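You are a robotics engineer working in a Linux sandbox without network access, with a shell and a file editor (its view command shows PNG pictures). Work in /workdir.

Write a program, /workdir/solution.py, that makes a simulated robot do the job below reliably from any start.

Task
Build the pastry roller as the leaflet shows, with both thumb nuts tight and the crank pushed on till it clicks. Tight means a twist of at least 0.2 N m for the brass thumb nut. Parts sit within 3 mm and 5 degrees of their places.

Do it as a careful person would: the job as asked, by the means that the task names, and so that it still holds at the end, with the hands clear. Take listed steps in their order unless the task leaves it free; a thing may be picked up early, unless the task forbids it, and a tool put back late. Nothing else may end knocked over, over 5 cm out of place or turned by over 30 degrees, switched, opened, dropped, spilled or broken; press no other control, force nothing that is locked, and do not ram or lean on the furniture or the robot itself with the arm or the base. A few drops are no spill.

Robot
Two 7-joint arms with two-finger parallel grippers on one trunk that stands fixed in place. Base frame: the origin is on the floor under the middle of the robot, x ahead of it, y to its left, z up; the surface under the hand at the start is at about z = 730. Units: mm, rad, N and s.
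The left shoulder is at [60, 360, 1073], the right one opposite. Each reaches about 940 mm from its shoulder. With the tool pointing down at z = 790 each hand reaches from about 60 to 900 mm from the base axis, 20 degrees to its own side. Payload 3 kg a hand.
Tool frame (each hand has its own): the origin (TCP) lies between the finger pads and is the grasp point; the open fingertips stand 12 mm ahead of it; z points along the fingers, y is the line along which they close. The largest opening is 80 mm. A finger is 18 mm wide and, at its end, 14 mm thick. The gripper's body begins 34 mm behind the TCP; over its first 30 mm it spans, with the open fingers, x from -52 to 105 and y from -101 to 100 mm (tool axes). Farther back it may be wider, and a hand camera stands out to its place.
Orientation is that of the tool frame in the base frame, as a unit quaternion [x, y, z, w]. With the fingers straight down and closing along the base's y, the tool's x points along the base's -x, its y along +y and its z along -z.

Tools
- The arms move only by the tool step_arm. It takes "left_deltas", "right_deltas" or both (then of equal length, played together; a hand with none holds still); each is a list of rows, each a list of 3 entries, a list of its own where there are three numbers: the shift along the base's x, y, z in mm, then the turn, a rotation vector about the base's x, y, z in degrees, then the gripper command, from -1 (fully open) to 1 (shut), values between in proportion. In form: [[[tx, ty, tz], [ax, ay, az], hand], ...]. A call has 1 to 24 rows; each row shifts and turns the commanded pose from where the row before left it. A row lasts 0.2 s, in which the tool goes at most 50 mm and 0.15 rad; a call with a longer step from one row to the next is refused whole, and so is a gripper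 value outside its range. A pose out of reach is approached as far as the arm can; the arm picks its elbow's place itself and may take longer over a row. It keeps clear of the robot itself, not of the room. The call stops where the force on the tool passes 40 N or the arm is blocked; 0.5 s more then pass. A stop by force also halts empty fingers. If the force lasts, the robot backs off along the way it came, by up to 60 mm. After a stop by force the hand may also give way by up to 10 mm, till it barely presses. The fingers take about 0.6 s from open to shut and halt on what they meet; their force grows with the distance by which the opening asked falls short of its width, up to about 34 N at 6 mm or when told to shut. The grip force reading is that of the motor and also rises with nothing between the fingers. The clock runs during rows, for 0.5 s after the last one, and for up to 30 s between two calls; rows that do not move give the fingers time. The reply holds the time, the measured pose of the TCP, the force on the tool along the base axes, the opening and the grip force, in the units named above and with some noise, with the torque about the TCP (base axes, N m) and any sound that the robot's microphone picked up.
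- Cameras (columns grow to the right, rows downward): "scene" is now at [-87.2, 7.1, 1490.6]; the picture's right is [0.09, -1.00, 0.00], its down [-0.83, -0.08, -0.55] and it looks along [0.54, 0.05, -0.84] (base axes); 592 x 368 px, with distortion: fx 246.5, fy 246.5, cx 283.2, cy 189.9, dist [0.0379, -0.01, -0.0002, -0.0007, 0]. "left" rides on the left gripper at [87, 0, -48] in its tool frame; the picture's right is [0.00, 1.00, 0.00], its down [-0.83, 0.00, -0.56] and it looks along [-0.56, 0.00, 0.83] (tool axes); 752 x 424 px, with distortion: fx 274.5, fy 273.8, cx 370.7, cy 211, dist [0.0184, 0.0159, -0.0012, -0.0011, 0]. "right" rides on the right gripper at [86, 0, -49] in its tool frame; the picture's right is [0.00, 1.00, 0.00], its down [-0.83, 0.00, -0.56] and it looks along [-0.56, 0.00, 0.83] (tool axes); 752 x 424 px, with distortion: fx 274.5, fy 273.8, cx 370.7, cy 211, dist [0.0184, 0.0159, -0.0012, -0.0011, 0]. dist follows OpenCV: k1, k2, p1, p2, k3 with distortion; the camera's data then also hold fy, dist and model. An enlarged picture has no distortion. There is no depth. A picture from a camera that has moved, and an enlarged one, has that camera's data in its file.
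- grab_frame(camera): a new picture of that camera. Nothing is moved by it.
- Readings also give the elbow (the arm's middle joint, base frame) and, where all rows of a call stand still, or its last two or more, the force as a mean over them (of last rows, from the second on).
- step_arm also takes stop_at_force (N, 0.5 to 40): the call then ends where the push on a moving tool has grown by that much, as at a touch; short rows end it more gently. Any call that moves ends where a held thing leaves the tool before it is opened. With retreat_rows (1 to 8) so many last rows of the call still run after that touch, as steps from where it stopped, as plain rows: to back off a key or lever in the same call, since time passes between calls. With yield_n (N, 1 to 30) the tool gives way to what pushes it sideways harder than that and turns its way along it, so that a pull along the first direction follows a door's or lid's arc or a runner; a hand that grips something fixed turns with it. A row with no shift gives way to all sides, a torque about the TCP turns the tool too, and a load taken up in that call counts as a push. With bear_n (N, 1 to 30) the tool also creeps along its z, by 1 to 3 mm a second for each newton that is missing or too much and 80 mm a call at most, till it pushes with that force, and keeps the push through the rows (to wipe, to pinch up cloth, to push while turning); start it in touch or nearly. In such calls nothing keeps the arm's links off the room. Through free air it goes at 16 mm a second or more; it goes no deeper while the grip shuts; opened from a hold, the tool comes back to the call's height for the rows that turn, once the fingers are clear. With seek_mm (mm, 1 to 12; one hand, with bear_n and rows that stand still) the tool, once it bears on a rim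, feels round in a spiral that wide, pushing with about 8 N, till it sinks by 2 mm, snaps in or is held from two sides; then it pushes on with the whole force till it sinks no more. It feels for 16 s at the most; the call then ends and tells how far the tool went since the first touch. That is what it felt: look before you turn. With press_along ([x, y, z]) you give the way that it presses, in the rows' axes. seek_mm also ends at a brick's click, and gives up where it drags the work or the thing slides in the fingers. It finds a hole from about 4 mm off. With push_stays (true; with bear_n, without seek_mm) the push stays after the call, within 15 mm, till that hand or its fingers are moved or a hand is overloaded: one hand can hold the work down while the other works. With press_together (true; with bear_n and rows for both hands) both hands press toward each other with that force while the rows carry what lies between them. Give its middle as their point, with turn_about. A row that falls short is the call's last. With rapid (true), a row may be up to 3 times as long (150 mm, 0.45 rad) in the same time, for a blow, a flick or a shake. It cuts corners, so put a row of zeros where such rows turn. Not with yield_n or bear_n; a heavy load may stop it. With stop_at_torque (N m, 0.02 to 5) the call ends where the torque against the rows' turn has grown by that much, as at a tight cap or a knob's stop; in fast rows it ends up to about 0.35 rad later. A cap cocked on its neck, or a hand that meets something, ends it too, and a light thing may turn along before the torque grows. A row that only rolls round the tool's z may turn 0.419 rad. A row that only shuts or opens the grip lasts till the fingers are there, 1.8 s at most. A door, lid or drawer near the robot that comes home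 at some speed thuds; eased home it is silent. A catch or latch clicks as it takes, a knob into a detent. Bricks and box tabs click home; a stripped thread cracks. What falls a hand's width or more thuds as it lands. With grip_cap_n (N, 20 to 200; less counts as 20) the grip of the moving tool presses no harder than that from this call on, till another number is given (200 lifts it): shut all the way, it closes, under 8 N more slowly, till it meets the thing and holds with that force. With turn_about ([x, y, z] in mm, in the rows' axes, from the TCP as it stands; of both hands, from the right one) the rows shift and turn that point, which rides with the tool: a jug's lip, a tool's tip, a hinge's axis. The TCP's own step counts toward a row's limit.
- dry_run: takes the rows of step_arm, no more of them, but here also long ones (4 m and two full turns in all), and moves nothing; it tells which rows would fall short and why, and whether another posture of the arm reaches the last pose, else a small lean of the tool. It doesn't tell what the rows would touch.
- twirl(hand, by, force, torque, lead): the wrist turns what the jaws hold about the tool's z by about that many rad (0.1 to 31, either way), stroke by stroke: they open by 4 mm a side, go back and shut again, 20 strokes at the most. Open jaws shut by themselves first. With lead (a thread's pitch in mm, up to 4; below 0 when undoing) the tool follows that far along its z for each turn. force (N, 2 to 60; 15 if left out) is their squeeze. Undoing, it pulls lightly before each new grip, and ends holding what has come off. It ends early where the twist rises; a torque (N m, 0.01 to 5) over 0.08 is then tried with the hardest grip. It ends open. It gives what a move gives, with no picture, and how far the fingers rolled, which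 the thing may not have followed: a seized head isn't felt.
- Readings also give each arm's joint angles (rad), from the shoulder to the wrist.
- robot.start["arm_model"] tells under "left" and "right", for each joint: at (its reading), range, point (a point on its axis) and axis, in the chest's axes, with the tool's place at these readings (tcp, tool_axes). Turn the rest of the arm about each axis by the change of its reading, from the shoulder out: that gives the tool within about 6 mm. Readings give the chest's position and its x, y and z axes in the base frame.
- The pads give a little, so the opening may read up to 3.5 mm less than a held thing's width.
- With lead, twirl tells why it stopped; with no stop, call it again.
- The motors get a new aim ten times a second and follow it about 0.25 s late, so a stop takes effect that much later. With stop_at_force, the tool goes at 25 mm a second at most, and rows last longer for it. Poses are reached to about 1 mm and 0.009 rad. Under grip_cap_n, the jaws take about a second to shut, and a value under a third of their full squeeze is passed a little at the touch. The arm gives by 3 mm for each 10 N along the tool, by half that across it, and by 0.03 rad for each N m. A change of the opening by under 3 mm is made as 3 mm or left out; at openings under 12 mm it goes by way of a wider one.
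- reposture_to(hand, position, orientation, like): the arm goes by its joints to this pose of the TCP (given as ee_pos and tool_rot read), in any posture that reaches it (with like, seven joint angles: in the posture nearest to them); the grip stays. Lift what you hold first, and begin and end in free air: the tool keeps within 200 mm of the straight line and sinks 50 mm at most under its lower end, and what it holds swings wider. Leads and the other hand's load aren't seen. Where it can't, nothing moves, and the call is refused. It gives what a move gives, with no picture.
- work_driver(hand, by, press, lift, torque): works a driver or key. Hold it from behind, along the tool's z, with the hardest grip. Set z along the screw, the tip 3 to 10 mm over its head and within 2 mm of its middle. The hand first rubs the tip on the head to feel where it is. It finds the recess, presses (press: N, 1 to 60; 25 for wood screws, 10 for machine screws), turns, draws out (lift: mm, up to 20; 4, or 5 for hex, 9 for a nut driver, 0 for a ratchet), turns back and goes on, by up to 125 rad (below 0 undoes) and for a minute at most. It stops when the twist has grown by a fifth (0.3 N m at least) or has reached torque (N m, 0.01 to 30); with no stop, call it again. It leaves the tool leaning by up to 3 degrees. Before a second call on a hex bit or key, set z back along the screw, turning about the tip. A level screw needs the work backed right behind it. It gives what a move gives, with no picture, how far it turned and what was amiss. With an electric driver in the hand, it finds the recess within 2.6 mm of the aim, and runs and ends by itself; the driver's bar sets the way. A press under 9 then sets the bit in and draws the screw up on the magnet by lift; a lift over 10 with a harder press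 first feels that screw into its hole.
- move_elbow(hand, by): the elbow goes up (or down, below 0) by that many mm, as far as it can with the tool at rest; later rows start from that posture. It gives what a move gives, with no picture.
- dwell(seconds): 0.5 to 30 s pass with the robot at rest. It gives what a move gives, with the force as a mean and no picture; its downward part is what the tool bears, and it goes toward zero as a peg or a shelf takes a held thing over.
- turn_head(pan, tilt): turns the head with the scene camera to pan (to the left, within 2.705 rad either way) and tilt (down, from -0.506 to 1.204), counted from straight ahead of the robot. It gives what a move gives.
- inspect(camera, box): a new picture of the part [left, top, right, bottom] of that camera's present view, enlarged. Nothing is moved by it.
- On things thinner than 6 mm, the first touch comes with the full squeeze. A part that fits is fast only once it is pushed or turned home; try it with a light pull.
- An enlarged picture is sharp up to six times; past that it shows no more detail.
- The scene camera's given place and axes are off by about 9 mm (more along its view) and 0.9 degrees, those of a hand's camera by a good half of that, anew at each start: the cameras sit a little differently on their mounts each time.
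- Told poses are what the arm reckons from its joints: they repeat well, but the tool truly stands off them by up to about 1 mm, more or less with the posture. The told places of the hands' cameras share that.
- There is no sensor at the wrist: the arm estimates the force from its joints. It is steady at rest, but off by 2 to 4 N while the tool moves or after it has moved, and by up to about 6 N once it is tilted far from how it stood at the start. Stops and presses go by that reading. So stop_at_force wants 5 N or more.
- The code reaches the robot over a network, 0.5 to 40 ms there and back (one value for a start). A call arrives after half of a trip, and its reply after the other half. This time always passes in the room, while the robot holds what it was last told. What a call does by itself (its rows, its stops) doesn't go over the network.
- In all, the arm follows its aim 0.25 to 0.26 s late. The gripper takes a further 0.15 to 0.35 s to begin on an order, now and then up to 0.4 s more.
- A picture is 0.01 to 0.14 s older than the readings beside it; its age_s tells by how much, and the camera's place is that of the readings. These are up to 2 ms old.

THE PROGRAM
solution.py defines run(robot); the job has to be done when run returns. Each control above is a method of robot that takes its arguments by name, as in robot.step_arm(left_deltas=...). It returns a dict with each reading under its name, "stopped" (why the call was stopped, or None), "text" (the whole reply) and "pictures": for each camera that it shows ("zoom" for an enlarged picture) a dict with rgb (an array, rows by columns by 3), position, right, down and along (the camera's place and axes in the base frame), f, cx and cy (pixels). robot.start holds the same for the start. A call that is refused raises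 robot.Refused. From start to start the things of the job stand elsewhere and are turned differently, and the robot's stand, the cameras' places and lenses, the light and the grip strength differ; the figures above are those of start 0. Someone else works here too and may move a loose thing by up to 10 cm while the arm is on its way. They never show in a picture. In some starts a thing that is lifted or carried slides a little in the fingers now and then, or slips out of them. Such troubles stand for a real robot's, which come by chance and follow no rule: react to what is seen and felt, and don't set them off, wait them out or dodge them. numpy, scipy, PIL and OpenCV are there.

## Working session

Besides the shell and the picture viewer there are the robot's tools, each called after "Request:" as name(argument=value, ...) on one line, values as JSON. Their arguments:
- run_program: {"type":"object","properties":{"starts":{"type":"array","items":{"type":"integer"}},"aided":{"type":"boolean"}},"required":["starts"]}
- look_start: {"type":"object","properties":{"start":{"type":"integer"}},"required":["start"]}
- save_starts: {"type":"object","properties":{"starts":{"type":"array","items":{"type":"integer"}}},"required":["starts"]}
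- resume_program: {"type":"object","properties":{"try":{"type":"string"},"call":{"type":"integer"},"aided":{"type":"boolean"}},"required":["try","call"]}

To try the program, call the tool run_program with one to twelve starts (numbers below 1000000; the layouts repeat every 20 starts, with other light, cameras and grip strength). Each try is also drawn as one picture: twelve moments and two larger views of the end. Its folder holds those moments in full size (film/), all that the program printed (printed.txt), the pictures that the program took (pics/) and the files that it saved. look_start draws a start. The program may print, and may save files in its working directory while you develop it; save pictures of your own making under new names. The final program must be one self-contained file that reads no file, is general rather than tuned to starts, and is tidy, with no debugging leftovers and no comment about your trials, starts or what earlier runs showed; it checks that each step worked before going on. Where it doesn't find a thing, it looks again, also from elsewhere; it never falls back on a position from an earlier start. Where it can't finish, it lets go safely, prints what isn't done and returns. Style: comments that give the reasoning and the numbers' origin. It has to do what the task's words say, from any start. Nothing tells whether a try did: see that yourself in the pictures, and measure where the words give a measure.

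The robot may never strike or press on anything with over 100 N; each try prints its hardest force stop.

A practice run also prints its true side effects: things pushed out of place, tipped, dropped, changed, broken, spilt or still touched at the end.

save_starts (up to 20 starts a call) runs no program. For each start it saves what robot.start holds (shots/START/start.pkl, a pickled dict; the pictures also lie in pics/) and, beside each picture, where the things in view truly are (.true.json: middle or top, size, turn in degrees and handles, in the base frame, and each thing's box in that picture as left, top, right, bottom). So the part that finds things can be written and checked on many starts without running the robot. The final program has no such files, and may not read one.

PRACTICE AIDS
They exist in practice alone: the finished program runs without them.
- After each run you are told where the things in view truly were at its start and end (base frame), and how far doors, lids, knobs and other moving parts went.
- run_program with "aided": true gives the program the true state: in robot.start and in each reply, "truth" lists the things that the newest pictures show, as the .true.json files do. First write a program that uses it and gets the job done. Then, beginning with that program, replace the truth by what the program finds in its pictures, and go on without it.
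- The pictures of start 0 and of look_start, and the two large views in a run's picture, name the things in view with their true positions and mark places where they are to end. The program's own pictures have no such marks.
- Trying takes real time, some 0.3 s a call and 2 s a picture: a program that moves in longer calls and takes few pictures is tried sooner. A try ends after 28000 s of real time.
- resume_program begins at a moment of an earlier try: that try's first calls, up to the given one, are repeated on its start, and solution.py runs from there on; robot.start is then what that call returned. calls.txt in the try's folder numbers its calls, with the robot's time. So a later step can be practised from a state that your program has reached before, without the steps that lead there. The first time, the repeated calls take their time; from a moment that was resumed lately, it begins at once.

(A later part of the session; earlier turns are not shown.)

```bash
cd /workdir; cat src/70_plan.py
```

```text
# ---------------------------------------------------------------- the leaflet's steps, and plans for them


class Step:
    """One part's place, in the base's frame.

    places: the poses that count as in place. way: the side from which the part comes in.
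    hover: how far out on that side it is clear of the roller. let_go: how far out it may be let go.
    """

    def __init__(self, kind, side, places, hover, let_go, way=Z):
        self.kind, self.name, self.thing, self.done = kind, f"{side} {kind.name}".strip(), None, False
        self.places = np.array([place @ twin for place in places for twin in kind.twins])
        self.hover, self.let_go, self.way = hover, let_go, way
        # A long part hides the base from the camera, so it is lined up from 75 mm nearer the robot.
        self.peek = -75 * X * (kind in (WOOD, STEEL, PLATE))
        self.spare = 0 if kind is CRANK else 12
        self.tried = None       # the hand that last brought a part to it
        self.loose_fit = kind in (NUT, CRANK)       # these rest short of their places till they are made fast

    def outward(self, world):
        return world.base.pose[:3, :3] @ self.way

    def miss(self, pose, world):
        """How far a part is out along its way and off to the side, in mm, and by how many degrees it is askew."""
        local = inverse(world.base.pose) @ pose
        off = local[:3, 3] - self.places[0, :3, 3]
        axes = [self.kind.axis] if self.kind.axis is not None else [X, Y]
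        askew = min(max(angle(local[:3, :3] @ a, place[:3, :3] @ a) for a in axes) for place in self.places)
        return off @ self.way, np.linalg.norm(np.cross(off, self.way)), askew

    def swings(self, world):
        """The poses that the part can have at its place; only the crank has more than one."""
        turns = range(0, 360, 3) if self.kind is CRANK else [0]
        return world.base.pose @ self.places[0] @ np.array([frame(R=turn(Y, degrees)) for degrees in turns])

    def region(self, world):
        """Points that span the room in which the part may be, at its place or on the last 25 mm to it."""
        swings = self.swings(world)[::10]
        return carry(np.vstack([swings, shifted(swings, 25 * self.outward(world))]), self.kind.shape.skin).reshape(-1, 3)

    def sought(self, views, world):
        """The pose, at the place or on the way to it, that fits the pictures best, and the share of its edges there."""
        shape, others, base = self.kind.shape, world.solids(self.thing), world.base.pose
        place = max(self.swings(world), key=lambda T: explained(shape, T, support(shape, T, views, others, 4), views, others))
        poses = shifted(place, np.arange(0, self.hover - 13, 2.0)[:, None] * self.outward(world))
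        pose = max(poses, key=lambda T: support(shape, T, views, others, 2.5))
        trust = np.where(np.r_[self.way, self.way] == 0, (0.7, 0.7, 0.7, 2, 2, 2), 4)
        return fit(shape, pose, views, (3, 2, 1.5), trust, others, base[:3, :3])

    def stages(self, tools, world):
        """Where the tool lines the part up, and its way in."""
        shifts = [self.peek + self.hover * self.way] + [out * self.way for out in span(self.hover, self.let_go, 20)]
        return [shifted(tools, world.base.pose[:3, :3] @ shift) for shift in shifts]


def leaflet_steps():
    """The steps in the leaflet's order; the two of one picture come in either order."""
    over_rods = LONG_ROD + 13

    def blocks(kind, bottom):
        # 15 mm down both rods a block can only slide home; the hand can't follow it there for the rods.
        middle = bottom + kind.shape.skin[:, 2].max()
        return [Step(kind, side, [frame((0, y, middle), turn(Z, 90))], over_rods - bottom, SHORT_ROD - 15 - bottom)
                for side, y in (("left", 70), ("right", -70))]

    def between(kind, axle):
        return [Step(kind, "", [frame((0, 0, axle))], over_rods + 20 - axle, 1)]

    wood, steel, plate = BASE_TOP + 28, BASE_TOP + 28 + 41.5, BASE_TOP + 28 + 41.5 + 26
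    # A nut slips 9 mm over the rod's tip before its thread takes, 11 mm short of the plate.
    nuts = [Step(NUT, side, [frame((x, y, plate + 15.5))], over_rods - plate - 5.5, 12)
            for side, x, y in (("left", -20, 70), ("right", 20, -70))]
    # The crank goes 17.5 mm over the shaft. It is pushed on lying level and then swings down by itself.
    level = [frame((0, -86, steel), turn(Y, -roll)) for roll in (65, 68, 71)]
    return [blocks(SEAT, BASE_TOP), between(WOOD, wood), blocks(SPACER, wood), between(STEEL, steel), blocks(COVER, steel),
            [Step(PLATE, "", [frame((0, 0, plate))], over_rods - plate, 1)], nuts, [Step(CRANK, "", level, 26, 4, -Y)]]


class Way:
    """A way to take a thing, and, once planned, the step that it goes to or None if it is only laid elsewhere."""

    BACK = 45       # mm before the grasp, where the hand looks once more

    def __init__(self, hand, thing, grasp, opening, posture, cost):
        self.hand, self.thing, self.grasp, self.opening, self.posture, self.cost = hand, thing, grasp, opening, posture, cost
        self.step = None


def ways_to_take(hand, thing):
    ways = []
    for width in {g.width for g in thing.kind.grasps}:
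        grasps = [g for g in thing.kind.grasps if g.width == width]
        for spare, worse in ((16, 0), (8, 1)):
            if grasps:
                tools = thing.pose @ np.array([g.pose for g in grasps])
                q, cost = hand.straight([backed(tools, d) for d in (Way.BACK, 20, 0)], width + spare, thing)
                ways += [Way(hand, thing, g, width + spare, p, c + g.cost + worse) for g, p, c in zip(grasps, q, cost) if c < np.inf]
                grasps = [g for g, c in zip(grasps, cost) if c == np.inf]
    return ways


def cheapest(hand, tools, costs, openings, stages, without=None, most_lean=Hand.LEAN):
    """Of many tool poses, with costs so far, the best for a straight move: its index, first posture and whole cost."""
    leans = lean_of(tools)
    least = costs + (leans / 25) ** 2
    order = [k for k in least.argsort() if leans[k] < most_lean]
    best = (None, None, np.inf)
    for chunk in (np.array(order[k:k + 96]) for k in range(0, min(len(order), 2000), 96)):
        if least[chunk[0]] + 1 > best[2]:
            break
        for opening in set(openings[chunk]):
            some = chunk[openings[chunk] == opening]
            q, cost = hand.straight(stages(tools[some]), opening, without)
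            k = (cost + costs[some]).argmin()
            if cost[k] + costs[some[k]] < best[2]:
                best = some[k], q[k], cost[k] + costs[some[k]]
    return best


def plan_seating(hand, step, grasps, costs, without=None):
    """The best of these grasps for putting a part in: its index, the part's place, the posture before it, the cost."""
    world, n = hand.world, len(step.places)
    tools = (world.base.pose @ step.places)[None] @ np.array([g.pose for g in grasps])[:, None]
    openings = np.repeat([g.width + step.spare for g in grasps], n)
    # A hand that leans by more than 35 degrees has its camera too low or too steep to line the part up.
    k, q, cost = cheapest(hand, tools.reshape(-1, 4, 4), np.repeat(costs, n), openings,
                          lambda T: step.stages(T, world), without, 43 if step.kind is CRANK else 35)
    return (None, None, None, cost) if k is None else (k // n, step.places[k % n], q, cost)


def free_spots(world, thing):
    """A few roomy spots on the board, well within both arms' reach; the rollers' chocks take up its left end."""
    radius = thing.kind.shape.radius
    spots = carry(world.board, grid(span(radius - 165, 165 - radius, 25), span(radius - 395, 170 - radius, 25), 0).reshape(-1, 3))
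    skins = np.vstack([t.skin[::4] for t in world.things if t is not thing] + world.taken_spots)
    room = np.linalg.norm(spots[:, None, :2] - skins[:, :2], axis=2).min(1) - radius
    cost = np.where(room > 5, 60 / np.clip(room, 5, 100), np.inf) + np.linalg.norm(spots[:, :2] - (500, -150), axis=1) / 200
    chosen = []
    while len(chosen) < 4 and cost.min() < np.inf:
        chosen.append((spots[cost.argmin()], cost.min()))
        cost[np.linalg.norm(spots - chosen[-1][0], axis=1) < 70] = np.inf
    return chosen


def plan_laying(hand, thing, step, grasps, costs):
    """The best of these grasps for laying a thing down as near as can be to how it is built in.

    Returns the grasp's index, the thing's pose, the posture over it and the cost.
    """
    kind, world, lies = thing.kind, hand.world, []
    rests = {(rest @ twin)[2].round(2).tobytes(): rest @ twin for rest, _ in kind.rests for twin in kind.twins}.values()
    for (k, grasp), rest, tilt in itertools.product(enumerate(grasps), rests, (0, -10, 10)):
        # Let go 10 degrees off, a block or a nut still drops on the face that is down.
        R = turn(rest[:3, :3] @ grasp.pose[:3, 1], tilt) @ rest[:3, :3]
        lean = lean_of(frame(R=R) @ grasp.pose)
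        if lean < Hand.LEAN:
            upset = math.degrees(math.acos(np.clip((step.places[:, 2, :3] @ rest[2, :3]).max(), -1, 1)))
            lies.append((costs[k] + upset / 7 + abs(tilt) / 10 + (lean / 25) ** 2, k, R, (lean / 25) ** 2))
    options = []
    for cost, k, R, counted in sorted(lies, key=lambda lie: lie[0]):
        lie = frame(-(kind.shape.skin @ R[2]).min() * Z, R)
        corners = hand_probes(grasps[k].width + 12)
        # Where the fingertips would touch down first, the thing is let go up to 5 mm over the board.
        drop = max(0, Hand.ROOM + 0.2 - carry(lie @ grasps[k].pose, corners)[:, 2].min())
        if drop < 5 and len(options) < 12:
            options.append((cost - counted + drop / 3, k, shifted(lie, drop * Z)))
    options = [(cost + extra, k, frame(spot, turn(Z, yaw)) @ lie)
               for (spot, extra), (cost, k, lie), yaw in itertools.product(free_spots(world, thing), options, range(0, 360, 20))]
    if not options:
        return None, None, None, np.inf
    costs, ks, poses = map(np.array, zip(*options))
    # Turned as it will be built in, it needs the least of the wrist afterwards.
    costs += 1.5 - np.einsum("aij,bij->ab", poses[:, :3, :3], step.places[:, :3, :3]).max(1) / 2
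    tools, openings = poses @ np.array([grasps[k].pose for k in ks]), np.array([grasps[k].width + 12 for k in ks])
    i, q, cost = cheapest(hand, tools, costs, openings, lambda T: [shifted(T, up * Z) for up in (30, 0)], thing)
    return (None, None, None, cost) if i is None else (ks[i], poses[i], q, cost)


def plan(hands, things, steps):
    """The best way to get one of the things into one of the steps, or else nearer to that."""
    direct, ways = [], [ways for thing in things for hand in hands if (ways := ways_to_take(hand, thing))]
    for some, step in itertools.product(ways, steps):
        if step.kind is CRANK:      # only on its hub can it be pushed, and only the right arm is on that side
            some = [w for w in some if w.grasp.cost == 0 and w.hand.side < 0]
        if some:
            k, _, _, cost = plan_seating(some[0].hand, step, [w.grasp for w in some], [w.cost for w in some], some[0].thing)
            if k is not None:
                direct.append((cost, some[k], step))
    if direct:
        _, way, way.step = min(direct, key=lambda d: d[0])
        return way
    aside = [(*plan_laying(some[0].hand, some[0].thing, steps[0], [w.grasp for w in some], [w.cost for w in some]), some) for some in ways]
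    k, _, _, cost, some = min(aside, key=lambda a: a[3], default=(None,) * 5)
    if k is None:
        raise Trouble(f"no hand can get at the {steps[0].kind.name}")
    return some[k]
```

```bash
cd /workdir; cat src/60_hand.py
```

```text
# ---------------------------------------------------------------- moving and looking

TOUCH = 7.0     # N; the force reading is off by up to 4 N in a move
CAUGHT = 9.0    # N; a chamfer that guides a part in adds some 5 N, and the base slides from 20 N on


class Hand:
    """One arm with its gripper and camera."""

    SLACK = 0.08        # rad kept from the joints' ends, where the robot would swing its elbow out
    LEAN = 62           # degrees from straight down beyond which the gripper's body would lie on the bench
    ROOM = 2.0          # mm kept from things when grasping: the errors of a picture and of a pose

    def __init__(self, robot, name, readings, world):
        self.robot, self.name, self.readings, self.world = robot, name, readings, world
        self.arm = Arm(readings["arm_model"][name], frame(readings["chest position"], np.transpose(readings["chest axes"])))
        self.side = 1 if name == "left" else -1
        self.home = self.arm.solve(frame((390, 400 * self.side + 20, 1200), downward(0))[None])[0][0]
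        self.aim, self.opening, self.other = self.pose, 80.0, None
        self.stays = False                      # if not, it goes home whenever the other hand travels
        self.held, self.grip = None, None       # the thing in the fingers, and its pose in the tool's frame
        self.shunned = []                       # postures in which, or on the way to which, something went wrong
        self.mount = np.eye(4)
        self.lens = View(readings["pictures"][name], self.mount)
        self.camera = inverse(self.pose) @ self.lens.told

    @property
    def pose(self):
        return frame(self.read("ee_pos"), Rotation.from_quat(self.read("tool_rot")).as_matrix())

    @property
    def load(self):
        return (self.held.kind.shape, self.grip) if self.held else None

    @property
    def grasp(self):
        return Grasp(inverse(self.grip), float(self.read("width")) + 1, 0)

    def read(self, what):
        return np.array(self.readings[f"{self.name}_{what}"])

    def call(self, control, **arguments):
        try:
            reply = getattr(self.robot, control)(**arguments)
        except self.robot.Refused as why:
            raise Trouble(f"{control} was refused: {why}")
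        self.readings.update(reply)
        self.world.clicked |= "snap" in (reply.get("heard") or "")
        if self.held and ("left the tool" in (reply.get("stopped") or "") or self.read("width") < 3):
            name, self.held, self.aim = self.held.kind.name, None, self.pose
            raise Slip(f"the {name} has slipped out")
        return reply

    # ---- short straight moves

    def rows(self, target, step):
        shift, turning = np.split(gap_between(self.aim, target), 2)
        n = max(1, math.ceil(np.linalg.norm(shift) / step), math.ceil(np.linalg.norm(turning) / 0.1))
        return [[(shift / n).tolist(), np.degrees(turning / n).tolist(), 1 - self.opening / 40]] * n

    def move(self, target, step=25.0, feel=None):
        """Go straight to a pose. With feel, stop at a touch of that many N and tell whether there was one."""
        rows, options = self.rows(target, step), {"stop_at_force": feel} if feel else {}
        for first in range(0, len(rows), 24):
            reply = self.call("step_arm", **{f"{self.name}_deltas": rows[first:first + 24]}, **options)
            if reply["stopped"]:
                self.aim = self.pose
                if feel and "as much as was asked" in reply["stopped"]:
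                    return True
                raise Trouble(reply["stopped"])
        self.aim = target
        # The arm gives by up to 0.4 mm for each N.
        if np.linalg.norm(self.pose[:3, 3] - target[:3, 3]) > 10 + 0.4 * np.linalg.norm(self.read("ft_force")):
            self.aim = self.pose
            raise Trouble(f"the {self.name} hand didn't get where it was sent")
        return False

    def correct(self, wanted):
        """Bring the measured pose to the wanted one, whatever the arm sags under its load."""
        self.move(nudged(self.aim, gap_between(self.pose, wanted)), 10)

    def seek(self, way):
        """Bear on a rim along a way, feel round for the hole and push on into it."""
        self.call("step_arm", **{f"{self.name}_deltas": self.rows(self.aim, 1) * 4}, bear_n=8, seek_mm=4, press_along=way.tolist())
        self.aim = self.pose

    def set_opening(self, width):
        """0 shuts with the full squeeze."""
        self.opening = min(width, 80.0)
        self.move(self.aim)

    # ---- longer ways, joint by joint

    def arm_gap(self, q):
        """For each posture, the room left between the links and the furniture, the roller and the robot itself."""
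        balls, radii = self.arm.balls(q), Arm.RADII
        others = self.other.arm.balls((self.other.read("joint angles") if self.other.stays else self.other.home)[None])
        apart = lambda a, b: np.linalg.norm(a[:, :, None] - b[:, None], axis=3)
        # The robot wants room between its arms; the balls round the two flat hands have that to spare.
        spare = np.full((len(radii) - 3, len(radii)), 35)
        spare[-1, -1] = 0
        gaps = [(apart(balls[:, 3:], others) - radii[3:, None] - radii - spare).min((1, 2)),
                (apart(balls[:, 7:], balls[:, :3]) - radii[7:, None] - radii[:3]).min((1, 2)) + 15]
        if self.world.leaflet is not None:
            gaps.append((self.world.off_room(balls[:, 3:-1]) - radii[3:-1]).min(1))
        if self.world.base:
            frame_box = Box((-30, 30), (-105, 85), (0, LONG_ROD))
            gaps.append((frame_box.distance(carry(inverse(self.world.base.pose), balls[:, 3:-1])) - radii[3:-1]).min(1))
        return np.min(gaps, 0)

    def postures(self, tools):
        """A posture for each tool pose and its cost: infinite without one, higher near the joints' ends."""
        q, slack = self.arm.solve(tools)
        return q, self.posture_cost(q, slack)

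    def posture_cost(self, q, slack):
        cost = 0.15 / np.maximum(slack, 0.01) + 0.5 * (q[:, [2, 4]] ** 2).sum(1) + 0.5 * np.maximum(q[:, 1], 0) ** 2
        for shunned in self.shunned:
            cost += 4 * np.exp(-((q - shunned) ** 2).sum(1) / 0.4 ** 2)
        room = self.arm_gap(q)
        return np.where((slack > self.SLACK) & (room > 0), cost + np.clip(1 - room / 30, 0, 1), np.inf)

    def straight(self, stages, opening, without=None):
        """Rate straight moves, given as stacks of poses from first to last: the first postures, and the costs."""
        lean = lean_of(stages[0])
        gaps, q, cost = np.where(lean < self.LEAN, 25.0, 0), np.zeros((len(lean), 7)), np.full(len(lean), np.inf)
        for tools in stages[::-1]:
            ok = gaps > self.ROOM
            if ok.any():
                gaps[ok] = np.minimum(gaps[ok], self.world.gap(tools[ok], opening, without))
        ok = gaps > self.ROOM
        if ok.any():
            q[ok], first = self.postures(stages[0][ok])
            last = self.posture_cost(*self.arm.follow(q[ok], stages[-1][ok]))
            cost[ok] = np.maximum(first, last) + 4 / gaps[ok] + (lean[ok] / 25) ** 2
        return q, cost

    def gap(self, tools):
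        return self.world.gap(tools, float(self.read("width")), load=self.load)

    def free_between(self, a, b, stair=False):
        """Whether the hand keeps 12 mm from everything; near the way's ends, nearly as much as it has there.

        On a stair, which is short and straight, it need only come no nearer than it was at first.
        """
        q = span(a, b, 0.03)
        if self.arm_gap(q).min() < min(self.arm_gap(q[:1])[0], 0) - 3:
            return False
        gaps = self.gap(self.arm.forward(q)[0])
        along = np.linalg.norm(q - a, axis=1)
        needed = min(gaps[0], 5) if stair else np.minimum(gaps[0] + 40 * along, gaps[-1] + 40 * along[::-1])
        return bool(np.all(gaps > np.minimum(12, needed - 1)))

    def stairs(self, q):
        """Postures over this one, ever higher and at last drawn toward the home pose."""
        tool = self.arm.forward(q[None])[0][0]
        outward = unit((tool[:3, 3] - self.arm.shoulder) * [1, 1, 0])
        inward = (self.arm.shoulder + 450 * outward - tool[:3, 3]) * [1, 1, 0]
        steps = [q]
        for rise, drawn in ((30, 0), (60, 0), (100, 0), (140, 0.05), (180, 0.1), (230, 0.3), (290, 0.6)):
            if tool[2, 3] + rise < 1150:
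                for share in (drawn, drawn + 0.3):
                    higher, slack = self.arm.follow(steps[-1][None], shifted(tool, [rise * Z + share * inward]))
                    if slack[0] > 0.03 and self.free_between(steps[-1], higher[0], True):
                        steps.append(higher[0])
                        break
        return steps

    def way_to(self, goal):
        """A free way: up some stairs, across, perhaps by way of the home pose, and down again.

        It crosses as low as it can, but over the rods' height, in case a thing has been moved meanwhile.
        """
        start = self.read("joint angles")
        tools = self.arm.forward(np.array([start, goal]))[0]
        near = np.linalg.norm((tools[0] - tools[1])[:2, 3]) < 30 and np.abs(start - goal).max() < 0.4
        if (near or self.is_high(start) and self.is_high(goal)) and self.free_between(start, goal):
            return [goal]
        up, down = self.stairs(start), self.stairs(goal)
        low = [[0 if self.is_high(q) else 30 - 4 * k for k, q in enumerate(stairs)] for stairs in (up, down)]
        pairs = sorted(itertools.product(range(len(up)), range(len(down))), key=lambda p: low[0][p[0]] + low[1][p[1]] + sum(p))
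        for middle, (i, j) in itertools.product(([], [self.home]), pairs):
            across = [up[i], *middle, down[j]]
            if all(self.free_between(a, b) for a, b in zip(across, across[1:])):
                return self.straightened(up[:i + 1]) + across[1:] + self.straightened(down[j::-1])
        raise Trouble(f"the {self.name} arm has no free way")

    def is_high(self, q):
        lowest = carry(self.arm.forward(q[None])[0][0], hand_probes(self.opening, self.load))[:, 2].min()
        return lowest > BOARD_TOP + LONG_ROD + 5

    def straightened(self, way):
        kept, i = [], 0
        while i < len(way) - 1:
            i = next(j for j in range(len(way) - 1, i, -1) if j == i + 1 or self.free_between(way[i], way[j]))
            kept.append(way[i])
        return kept

    def travel(self, goal):
        """Go to a posture, in stages short enough for the robot to take them as they were checked."""
        if not self.other.stays:
            self.other.park()
        try:
            # Till the furniture is found, the hands stay over the leaflet's top.
            for q in self.way_to(goal) if self.world.leaflet is not None else [goal]:
                for stage in span(self.read("joint angles"), q, 2.0)[1:]:
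                    self.reposture(stage)
        except Trouble as why:
            if not isinstance(why, Slip):
                self.shunned.append(goal)
            raise

    def reposture(self, q):
        tool = self.arm.forward(q[None])[0][0]
        reply = self.call("reposture_to", hand=self.name, position=tool[:3, 3].tolist(), like=q.tolist(),
                          orientation=Rotation.from_matrix(tool[:3, :3]).as_quat().tolist())
        self.aim = self.pose if reply["stopped"] else tool
        if reply["stopped"]:
            raise Trouble(reply["stopped"])

    def park(self):
        if np.abs(self.read("joint angles") - self.home).max() > 0.3:
            stays, self.other.stays = self.other.stays, True
            try:
                self.travel(self.home)
            finally:
                self.other.stays = stays

    def get_clear(self):
        """Go home; where there is no way, rise a little, feeling for what may be in the way, and try again."""
        for _ in range(4):
            with contextlib.suppress(Trouble):
                return self.park()
            with contextlib.suppress(Trouble):
                self.move(shifted(self.aim, 30 * Z), 5, CAUGHT)

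    # ---- pictures

    def picture(self, points=None):
        """An undistorted picture, enlarged as far as the points allow, up to four times."""
        lens, tool = self.lens, self.pose
        lens.told = tool @ self.camera
        low, high = np.zeros(2), lens.size.astype(float)
        if points is not None:
            uv = np.clip(lens.project(points), 0, lens.size)
            half = lens.size * np.clip(((np.ptp(uv, axis=0) + 16) / lens.size).max(), 0.25, 1) / 2
            middle = np.clip((uv.min(0) + uv.max(0)) / 2, half, lens.size - half)
            low, high = middle - half, middle + half
        box = [*np.maximum(low, 0).tolist(), *np.minimum(high, lens.size).tolist()]
        reply = self.call("inspect", camera=self.name, box=box)
        fingers = Shape(hand_solids(float(self.read("width")))[:9], step=50.0)
        return View(reply["pictures"]["zoom"], self.mount, [(fingers, tool)])

    def look_at_load(self, more=()):
        """Find how the thing sits in the fingers; the picture also takes in the further points."""
        kind, shape, tool = self.held.kind, self.held.kind.shape, self.pose
        view = self.picture(np.vstack([carry(tool @ self.grip, shape.skin), *more]))

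        def fitted(x, z, degrees):
            # The pads centre it and square it up; between them it can slide and tip.
            slid = tool @ frame((x, 0, z), turn(Y, degrees)) @ self.grip
            return fit(shape, slid, [view], (4, 3, 2, 1.5), (6, 0.5, 6, 1.5, 12, 1.5), self.world.solids(), tool[:3, :3])

        pose, edges = fitted(0, 0, 0)
        if edges < kind.clear + 0.08:
            slides = itertools.product((-14, -7, 0, 7, 14), (-6, 0, 6), (-36, -24, -12, 0, 12, 24, 36))
            pose, edges = max([(pose, edges + 0.03)] + [fitted(*slide) for slide in slides], key=lambda f: f[1])
        if edges < 0.9 * kind.clear:
            raise Trouble(f"the {kind.name} isn't seen clearly in the fingers")
        self.grip = inverse(tool) @ pose
        return view

    def vantages(self, point, distances, leans):
        """Free postures from which the camera looks at a point: postures, tool poses and costs.

        With a lean of 34 degrees the camera looks straight down.
        """
        tools = []
        for distance, yaw, lean in itertools.product(distances, range(0, 360, 20), leans):
            R = downward(yaw, lean)
            tools.append(frame(point - R @ carry(self.camera, distance * Z), R))
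        tools = np.array(tools)
        q, cost = self.postures(tools)
        keep = np.isfinite(cost)
        keep[keep] = self.gap(tools[keep]) > 15
        return q[keep], tools[keep], cost[keep]

    def views_of(self, points, count, distances=(190,), leans=(10, -5), apart=1.5, without=None):
        """Pictures of the points from that many sides; apart is how unlike they need be, with 1.5 for 65 degrees."""
        centre, some = points.mean(0), points[::1 + len(points) // 40]
        q, tools, cost = self.vantages(centre, distances, leans)
        if len(q) < count:
            raise Trouble(f"the {self.name} camera can't get there")
        for k, eye in enumerate((tools @ self.camera)[:, :3, 3]):
            cost[k] += 8 * hidden_by(self.world.solids(without), some, eye).mean()
        cost += 0.3 * np.abs(q - self.read("joint angles")).sum(1)
        keys = np.column_stack([tools[:, :3, :3].reshape(-1, 9), np.linalg.norm(tools[:, :3, 3] - centre, axis=1) / 100])
        chosen, views = [cost.argmin()], []
        while len(chosen) < count:
            unlike = np.linalg.norm(keys[:, None] - keys[chosen], axis=2).min(1)
            chosen.append(np.where(unlike > 0, np.minimum(unlike, apart) - 0.3 * cost, -np.inf).argmax())
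        while chosen:
            self.travel(q[chosen.pop(np.abs(q[chosen] - self.read("joint angles")).sum(1).argmin())])
            views.append(self.picture(points))
        return views

    def view_down(self, point, distance, half_sides):
        """A picture from as nearly straight above as can be, its long side across the robot."""
        q, tools, cost = self.vantages(point, (distance,), (34, 20, 5, -10))
        if not len(q):
            return []
        cameras = tools @ self.camera
        cost += 20 * cameras[:, 2, 2] + 3 * np.abs(cameras[:, 0, 0]) + 0.3 * np.abs(q - self.read("joint angles")).sum(1)
        self.travel(q[cost.argmin()])
        return [self.picture(point + np.array([(a, b, 0) for a in (-1, 1) for b in (-1, 1)]) * (*half_sides, 0))]
```

```bash
cd /workdir; cat src/10_geometry.py src/20_things.py
```

```text
import contextlib
import itertools
import math

import cv2
import numpy as np
from scipy.spatial.transform import Rotation

# ---------------------------------------------------------------- frames

X, Y, Z = np.eye(3)


def unit(v):
    return v / np.linalg.norm(v, axis=-1, keepdims=True)


def spin(rotvec):
    return cv2.Rodrigues(np.asarray(rotvec, float))[0]


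def turn(axis, degrees):
    return spin(np.asarray(axis) * math.radians(degrees))


def rotvec(R):
    return Rotation.from_matrix(R).as_rotvec()


def angle(a, b):
    """Degrees between two directions."""
    return math.degrees(math.atan2(np.linalg.norm(np.cross(a, b)), np.dot(a, b)))


def frame(p=(0, 0, 0), R=np.eye(3)):
    T = np.eye(4)
    T[:3, :3], T[:3, 3] = R, p
    return T


def inverse(T):
    return np.linalg.inv(T)


def carry(T, points):
    """Points moved by a pose; a stack of poses gives a stack of results."""
    shift = T[:3, 3] if T.ndim == 2 else T[:, None, :3, 3]
    return np.asarray(points, float) @ np.swapaxes(T[..., :3, :3], -1, -2) + shift


def shifted(T, by):
    """A pose moved without turning; stacks of poses or of shifts give a stack."""
    by = np.asarray(by, float)
    out = T + np.zeros(by.shape[:-1] + (4, 4))
    out[..., :3, 3] += by
    return out


def backed(tools, by):
    """Tools drawn back along their fingers."""
    return shifted(tools, -by * tools[..., :3, 2])


def lean_of(tools):
    """Degrees by which tools point away from straight down."""
    return np.degrees(np.arccos(np.clip(-tools[..., 2, 2], -1, 1)))


def downward(yaw, lean=0.0):
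    """A tool that points down; a lean above 0 raises the side with the camera."""
    return turn(Z, yaw) @ turn(Y, lean) @ np.diag([-1.0, 1.0, -1.0])


def heading(v):
    return math.degrees(math.atan2(v[1], v[0]))


def span(a, b, step):
    """Evenly spaced values from a to b, both ends included, at most a step apart."""
    return np.linspace(a, b, max(2, math.ceil(np.linalg.norm(np.subtract(b, a)) / step) + 1))


# ---------------------------------------------------------------- solids


class Box:
    def __init__(self, x, y, z):
        self.low, self.high = np.array([x, y, z], float).T

    def distance(self, p):
        d = np.abs(p - (self.low + self.high) / 2) - (self.high - self.low) / 2
        return np.linalg.norm(np.maximum(d, 0), axis=-1) + np.minimum(d.max(-1), 0)

    def hides(self, p, ray):
        """Whether the solid lies between each point p and p + ray."""
        ray = np.where(np.abs(ray) < 1e-9, 1e-9, ray)
        a, b = (self.low + 0.1 - p) / ray, (self.high - 0.1 - p) / ray
        return np.maximum(np.minimum(a, b).max(1), 0) < np.minimum(np.maximum(a, b).min(1), 1)

    def corners(self):
        return np.array(list(itertools.product(*zip(self.low, self.high))))

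    def edges(self, step):
        return [line(a, b, step) for a, b in itertools.combinations(self.corners(), 2) if np.count_nonzero(a - b) == 1]

    def skin(self, step):
        grid = np.array(list(itertools.product(*(span(a, b, step) for a, b in zip(self.low, self.high)))))
        return grid[self.distance(grid) > -1e-6]


class Cylinder:
    """Runs along coordinate axis number k, through the point at, from ends[0] to ends[1]."""

    def __init__(self, k, at, radius, ends):
        self.k, self.radius, self.ends = k, radius, sorted(ends)
        self.axis = np.eye(3)[k]
        self.at = np.array(at, float) * (1 - self.axis)

    def distance(self, p):
        d = np.stack([np.linalg.norm((p - self.at) * (1 - self.axis), axis=-1) - self.radius,
                      np.maximum(self.ends[0] - p[..., self.k], p[..., self.k] - self.ends[1])], -1)
        return np.linalg.norm(np.maximum(d, 0), axis=-1) + np.minimum(d.max(-1), 0)

    def hides(self, p, ray):
        o, d = (p - self.at) * (1 - self.axis), ray * (1 - self.axis)
        a, b = (d * d).sum(1) + 1e-9, (o * d).sum(1)
        root = np.sqrt(np.maximum(b * b - a * ((o * o).sum(1) - (self.radius - 0.1) ** 2), 0))
        along = np.where(np.abs(ray[:, self.k]) < 1e-9, 1e-9, ray[:, self.k])
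        s, t = (self.ends[0] + 0.1 - p[:, self.k]) / along, (self.ends[1] - 0.1 - p[:, self.k]) / along
        enter = np.maximum(np.maximum((-b - root) / a, np.minimum(s, t)), 0)
        return enter < np.minimum(np.minimum((root - b) / a, np.maximum(s, t)), 1)

    def rim(self, where, step, radius=None):
        return circle(self.at + where * self.axis, self.k, radius or self.radius, step)

    def edges(self, step):
        return [self.rim(end, step) for end in self.ends]

    def outline(self, eye, step):
        """The two lines along which the eye sees the round side end."""
        out = (eye - self.at) * (1 - self.axis)
        cos = self.radius / max(np.linalg.norm(out), self.radius + 1e-6)
        out = unit(out + 1e-9 * (1 - self.axis))
        feet = [self.at + self.radius * (cos * out + s * math.sqrt(1 - cos ** 2) * np.cross(self.axis, out)) for s in (-1, 1)]
        return [line(f + self.ends[0] * self.axis, f + self.ends[1] * self.axis, step) for f in feet]

    def skin(self, step):
        return np.vstack([self.rim(where, step)[:, :3] for where in span(*self.ends, step)])


def line(a, b, step):
    """Rows of point and tangent along a straight edge."""
    a, b = np.array(a, float), np.array(b, float)
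    n = max(1, round(np.linalg.norm(b - a) / step))
    return np.hstack([a + np.outer((np.arange(n) + 0.5) / n, b - a), np.tile(unit(b - a), (n, 1))])


def circle(centre, k, radius, step):
    u, v = np.eye(3)[(k + 1) % 3], np.eye(3)[(k + 2) % 3]
    t = np.linspace(0, 2 * np.pi, 4 * max(3, round(np.pi * radius / step / 2)), endpoint=False)[:, None]
    return np.hstack([centre + radius * (np.cos(t) * u + np.sin(t) * v), np.cos(t) * v - np.sin(t) * u])


class Shape:
    """Solids less cuts, with the edges that a camera sees of them; marks are further edges."""

    def __init__(self, solids, cuts=(), marks=(), step=2.0):
        self.solids, self.cuts, self.step = list(solids), list(cuts), step
        sharp = np.vstack([e for s in self.solids + self.cuts for e in s.edges(step)])
        self.sharp = np.vstack([sharp[np.abs(self.distance(sharp[:, :3])) < 0.05], *marks])
        self.skin = np.vstack([s.skin(max(5.0, 1.5 * step)) for s in self.solids])
        self.radius = np.linalg.norm(self.skin, axis=1).max()

    def distance(self, p):
        d = np.min([s.distance(p) for s in self.solids], 0)
        return np.max([d] + [-c.distance(p) for c in self.cuts], 0)

    def hides(self, p, eye):
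        return np.any([s.hides(p, eye - p) for s in self.solids], 0)

    def seen_from(self, eye):
        round_sides = [e for s in self.solids if isinstance(s, Cylinder) for e in s.outline(eye, self.step)]
        edges = np.vstack([self.sharp, *round_sides])
        return edges[~self.hides(edges[:, :3], eye)]


def hidden_by(solids, points, eye):
    """Which points these shapes, each with its pose, hide from the eye."""
    out = np.zeros(len(points), bool)
    for shape, T in solids:
        back = inverse(T)
        out |= shape.hides(carry(back, points), carry(back, eye))
    return out


class Assembly:
    """Shapes with their poses, seen as one. Those after the first have some play, so fewer of their points count."""

    def __init__(self, solids):
        self.solids = solids

    def seen_from(self, eye):
        seen = [(shape.seen_from(carry(inverse(T), eye))[::3 if k else 1], T) for k, (shape, T) in enumerate(self.solids)]
        edges = np.vstack([np.hstack([carry(T, e[:, :3]), e[:, 3:] @ T[:3, :3].T]) for e, T in seen])
        return edges[~hidden_by(self.solids, edges[:, :3], eye)]


# ---------------------------------------------------------------- the hand and the parts
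# All sizes are in mm, measured on the things themselves unless the robot's data give them.

TABLE, BOARD_TOP = 730.0, 738.0


def hand_solids(opening):
    """The gripper in its tool frame, with the fingers this far apart."""
    fingers = [Box((-half, half), sorted(side * (opening / 2 + np.array(y))), z) for side in (-1, 1)
               for half, y, z in ((9, (0, 14.5), (-6, 10.5)), (9, (6, 17.5), (-10, -6)), (10, (8, 21), (-15, -10)), (11, (9, 26), (-35, -15)))]
    return fingers + [Box((-19, 19), (-101, 101), (-55, -35)),      # the body's narrow front
                      Box((-32, 32), (-104, 104), (-130, -55)),     # its back, with the cable
                      Box((-53, -19), (-16, 16), (-88, -50)),       # a box on the side without the camera
                      Box((-88, -32), (-30, 30), (-160, -105)),     # the last link's handle, over that box
                      Box((32, 76), (-5, 5), (-102, -72)),          # the camera's boom
                      Box((72, 109), (-12.5, 12.5), (-89, -54))]    # the camera


def hand_probes(opening, load=None):
    """The hand's outermost points, and those of its load: a shape and its pose in the tool's frame."""
    return np.vstack([s.corners() for s in hand_solids(opening)] + ([carry(load[1], load[0].skin[::3])] if load else []))


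class Grasp:
    """The tool's pose in a part's frame, the part's width there, and how little the grasp is liked."""

    def __init__(self, pose, width, cost):
        self.pose, self.width, self.cost = pose, width, cost


def pinches(closing, width, centres, cost, turns, first=-Z):
    """Grasps that close along one line and come from directions turned about it, the camera on either side."""
    grasps = []
    for centre, degrees, side in itertools.product(np.array(centres, float), turns, (1, -1)):
        y, z = side * closing, turn(closing, degrees) @ first
        grasps.append(Grasp(frame(centre, np.column_stack([np.cross(y, z), y, z])), width, cost))
    return grasps


def all_round(closing, width, centres, cost, first=-Z):
    """Such grasps from every side, each with its grasp point in the half that the hand comes to first."""
    return [g for g in pinches(closing, width, centres, cost, range(0, 360, 10), first)
            if g.pose[:3, 3] @ g.pose[:3, 2] < 1]


class Kind:
    """A sort of thing.

    rests: the ways it can lie, as (its axis that then points up, its origin's height, the yaw
    after which it looks the same), the way it stands in the roller first.
    twins: the turns that leave it unchanged.
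    patch: the point in it where its colour is.
    axis: the one about which it may be turned at will once it is built in.
    clear: the share of its edges that a close picture shows at the least; round and shiny parts show fewer.
    """

    def __init__(self, name, colour, shape, rests, twins=(np.eye(3),), grasps=(), count=1, patch=(0, 0, 0), axis=None, clear=0.55):
        self.name, self.colour, self.shape, self.count = name, colour, shape, count
        self.patch, self.axis, self.clear = patch, axis, clear
        self.twins = np.array([frame(R=R) for R in twins])
        self.rests = [(frame(height * Z, Rotation.align_vectors([Z], [up])[0].as_matrix()), period)
                      for up, height, period in rests]
        self.grasps = [g for g in grasps if self.fits_in_hand(g)]

    def fits_in_hand(self, grasp):
        skin = carry(inverse(grasp.pose), self.shape.skin)
        return min(s.distance(skin).min() for s in hand_solids(grasp.width + 8)) > 0.5


def block(name, colour, height, notches):
    """An 18 x 58 bearing block with two holes for the rods; notches lists the faces (1: top) that have one."""
    h = height / 2
    cuts = [Cylinder(2, (0, y, 0), 4.7, (-h, h)) for y in (-20, 20)]
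    cuts += [Cylinder(0, (0, 0, face * h), 6.5, (-9, 9)) for face in notches]
    marks = [line((-9, y, face * h), (9, y, face * h), 1) for face in notches for y in (-6.5, 6.5)]
    twins = [np.eye(3), turn(Z, 180)]
    rests = [(Z, h, 180), (X, 9, 360), (Y, 29, 360), (-Z, h, 180)]
    if len(notches) == 2:
        twins += [turn(X, 180), turn(Y, 180)]
        rests = [(Z, h, 180), (X, 9, 180), (Y, 29, 180)]
    # A grasp point 4 mm inside gives 16 mm of pad; one 1 mm outside keeps a leaning finger off the table.
    levels = (4 - h, h - 4)
    grasps = (all_round(X, 18, [(0, 0, z) for z in levels], 0)
              + all_round(X, 18, [(0, y, z) for y in (-16, 16) for z in levels] + [(0, -25, 0), (0, 25, 0)], 2)
              + all_round(Y, 58, [(0, 0, z) for z in levels], 1)
              + all_round(Y, 58, [(x, 0, z) for x in (-10, 10) for z in (0, *levels)], 2)
              + all_round(Z, height, [(x, y, 0) for x in (-10, 10) for y in (-14, 14)], 3, X))
    return Kind(name, colour, Shape([Box((-9, 9), (-29, 29), (-h, h))], cuts, marks, 1.0), rests, twins, grasps, 2)


def roller(name, colour, shaft):
    """A roller along y; the steel one has a longer shaft toward -y, which takes the crank."""
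    solids = [Cylinder(1, (0, 0, 0), 20, (-58, 58)), Cylinder(1, (0, 0, 0), 6, (60, 82.5)),
              Cylinder(1, (0, 0, 0), 6, (-87 if shaft else -82.5, -60))]
    solids += [Cylinder(1, (0, 0, 0), 5, (-103.5, -87))] * shaft
    chamfers = [circle((0, y, 0), 1, 18, 1.5) for y in (-60, 60)]
    grasps = pinches(X, 40, [(0, 0, 2)], 0, range(-30, 31, 10))
    twins = [np.eye(3)] + [turn(Z, 180)] * (not shaft)
    rests = [(Z, 20, 360 if shaft else 180)]
    return Kind(name, colour, Shape(solids, marks=chamfers, step=1.5), rests, twins, grasps, axis=Y, clear=0.4 if shaft else 0.48)


def top_plate():
    holes = [Cylinder(2, (x, y, 0), 4.7, (0, 5.5)) for x in (-20, 20) for y in (-70, 70)]
    shape = Shape([Box((-29, 29), (-81, 81), (0, 5.5)), Box((-6.5, 6.5), (-25.5, 25.5), (5.5, 24))], holes, step=1.5)
    grasps = pinches(X, 13, [(0, 0, 20), (0, 0, 23)], 0, range(-40, 41, 10))
    return Kind("top plate", "red", shape, [(Z, 0, 180)], [np.eye(3), turn(Z, 180)], grasps, clear=0.5)


def thumb_nut():
    body, collar = Cylinder(2, (0, 0, 0), 12.9, (-4, 10)), Cylinder(2, (0, 0, 0), 7, (-10, -4))
    shape = Shape([body, collar], marks=[body.rim(10, 1, 4.5), collar.rim(-10, 1, 4.5)], step=1.0)
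    twins = [turn(Z, a) for a in range(0, 360, 15)]
    middle = all_round(Y, 25.5, [(0, 0, 8.5)], 0) + pinches(Y, 25.5, [(0, 0, 12)], 1, range(-30, 31, 10))
    aside = all_round(Y, 25.5, [(x, 0, z) for x in (-6, 6) for z in (3, 8.5)] + [(0, 0, -8)], 1)
    aside += [g for g in all_round(Z, 20, [(-6, 0, 0), (6, 0, 0)], 2, X) if abs(g.pose[0, 2]) > 0.9]
    grasps = [Grasp(frame(R=R) @ g.pose, g.width, g.cost) for g in middle for R in twins[:12]]
    grasps += [Grasp(frame(R=R) @ g.pose, g.width, g.cost) for g in aside for R in twins[:12:2]]
    return Kind("thumb nut", "brass", shape, [(Z, 10, 1), (X, 12.9, 360), (-Z, 10, 1)], twins, grasps, 2, axis=Z)


def crank():
    """Its origin is the mouth of the bore, which opens toward +y."""
    hub = Cylinder(1, (0, 0, 0), 11, (-25, 0))
    solids = [hub, Box((8, 58.5), (-25, -18), (-6.7, 6.7)), Cylinder(1, (53.5, 0, 0), 11, (-62.6, -29))]
    shape = Shape(solids, marks=[hub.rim(0, 1, 7.5), circle((53.5, -66, 0), 1, 8, 1)], step=1.0)
    grasps = []
    for up in (1, -1):
        grasps += [g for g in pinches(Y, 7, [(28.5, -21.5, 6.3 * up)], 0, [30 * up], -up * Z) if g.pose[0, 0] > 0]
        grasps += pinches(X, 22, [(0, -7.5, 6.5 * up)], 1, range(-20, 21, 10), -up * Z)
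        grasps += pinches(Y, 7, [(27, -21.5, 7 * up)], 1, range(-20, 21, 10), -up * Z)
        grasps += pinches(X, 22, [(53.5, -42, 7 * up)], 2, range(-40, 41, 10), -up * Z)
    return Kind("crank", "dark", shape, [(Z, 11, 360), (-Z, 11, 360)], grasps=grasps, patch=(53.5, -46, 0), axis=Y, clear=0.43)


# Heights over the base's underside. The long rods, near left and far right, are the threaded ones.
BASE_TOP, SHORT_ROD, LONG_ROD = 16.0, 123.0, 137.0


def base():
    """Its white label lies on the side -x."""
    rods = [Cylinder(2, (x, y, 0), 3.9, (BASE_TOP, (LONG_ROD if x * y < 0 else SHORT_ROD) - 2.3))
            for x in (-20, 20) for y in (-70, 70)]
    marks = [rod.rim(rod.ends[1] + 2.3, 0.7, 2.7) for rod in rods]
    marks += [line((-42.6, -50, BASE_TOP), (-42.6, 50, BASE_TOP), 2)]
    marks += [line((-42.6, y, BASE_TOP), (-56, y, BASE_TOP), 2) for y in (-50, 50)]
    # The plate's edges are rounded, so its outline is that of a slightly lower box.
    return Kind("base", "red", Shape([Box((-58, 58), (-94.3, 94.3), (3, 14.5)), *rods], marks=marks), [(Z, 0, 360)])


SEAT = block("bronze seat block", "gold", 28, [1])
SPACER = block("white spacer block", "light", 41.5, [1, -1])
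COVER = block("black cover block", "dark", 26, [-1])
WOOD, STEEL = roller("wooden roller", "gold", False), roller("steel roller", "light", True)
PLATE, NUT, CRANK, BASE = top_plate(), thumb_nut(), crank(), base()
PARTS = [WOOD, STEEL, PLATE, CRANK, SEAT, SPACER, COVER, NUT]

# The board's origin is the middle of its top. The leaflet is an A3 sheet that leans back on a stand;
# its origin is the middle of its lower edge, about level with the board's top.
BOARD = Shape([Box((-170, 170), (-400, 400), (TABLE - BOARD_TOP, 0))], step=8.0)
LEAFLET, LEAFLET_LEAN = Shape([Box((0, 0.5), (-210, 210), (0, 297))], step=6.0), turn(Y, 30)
```

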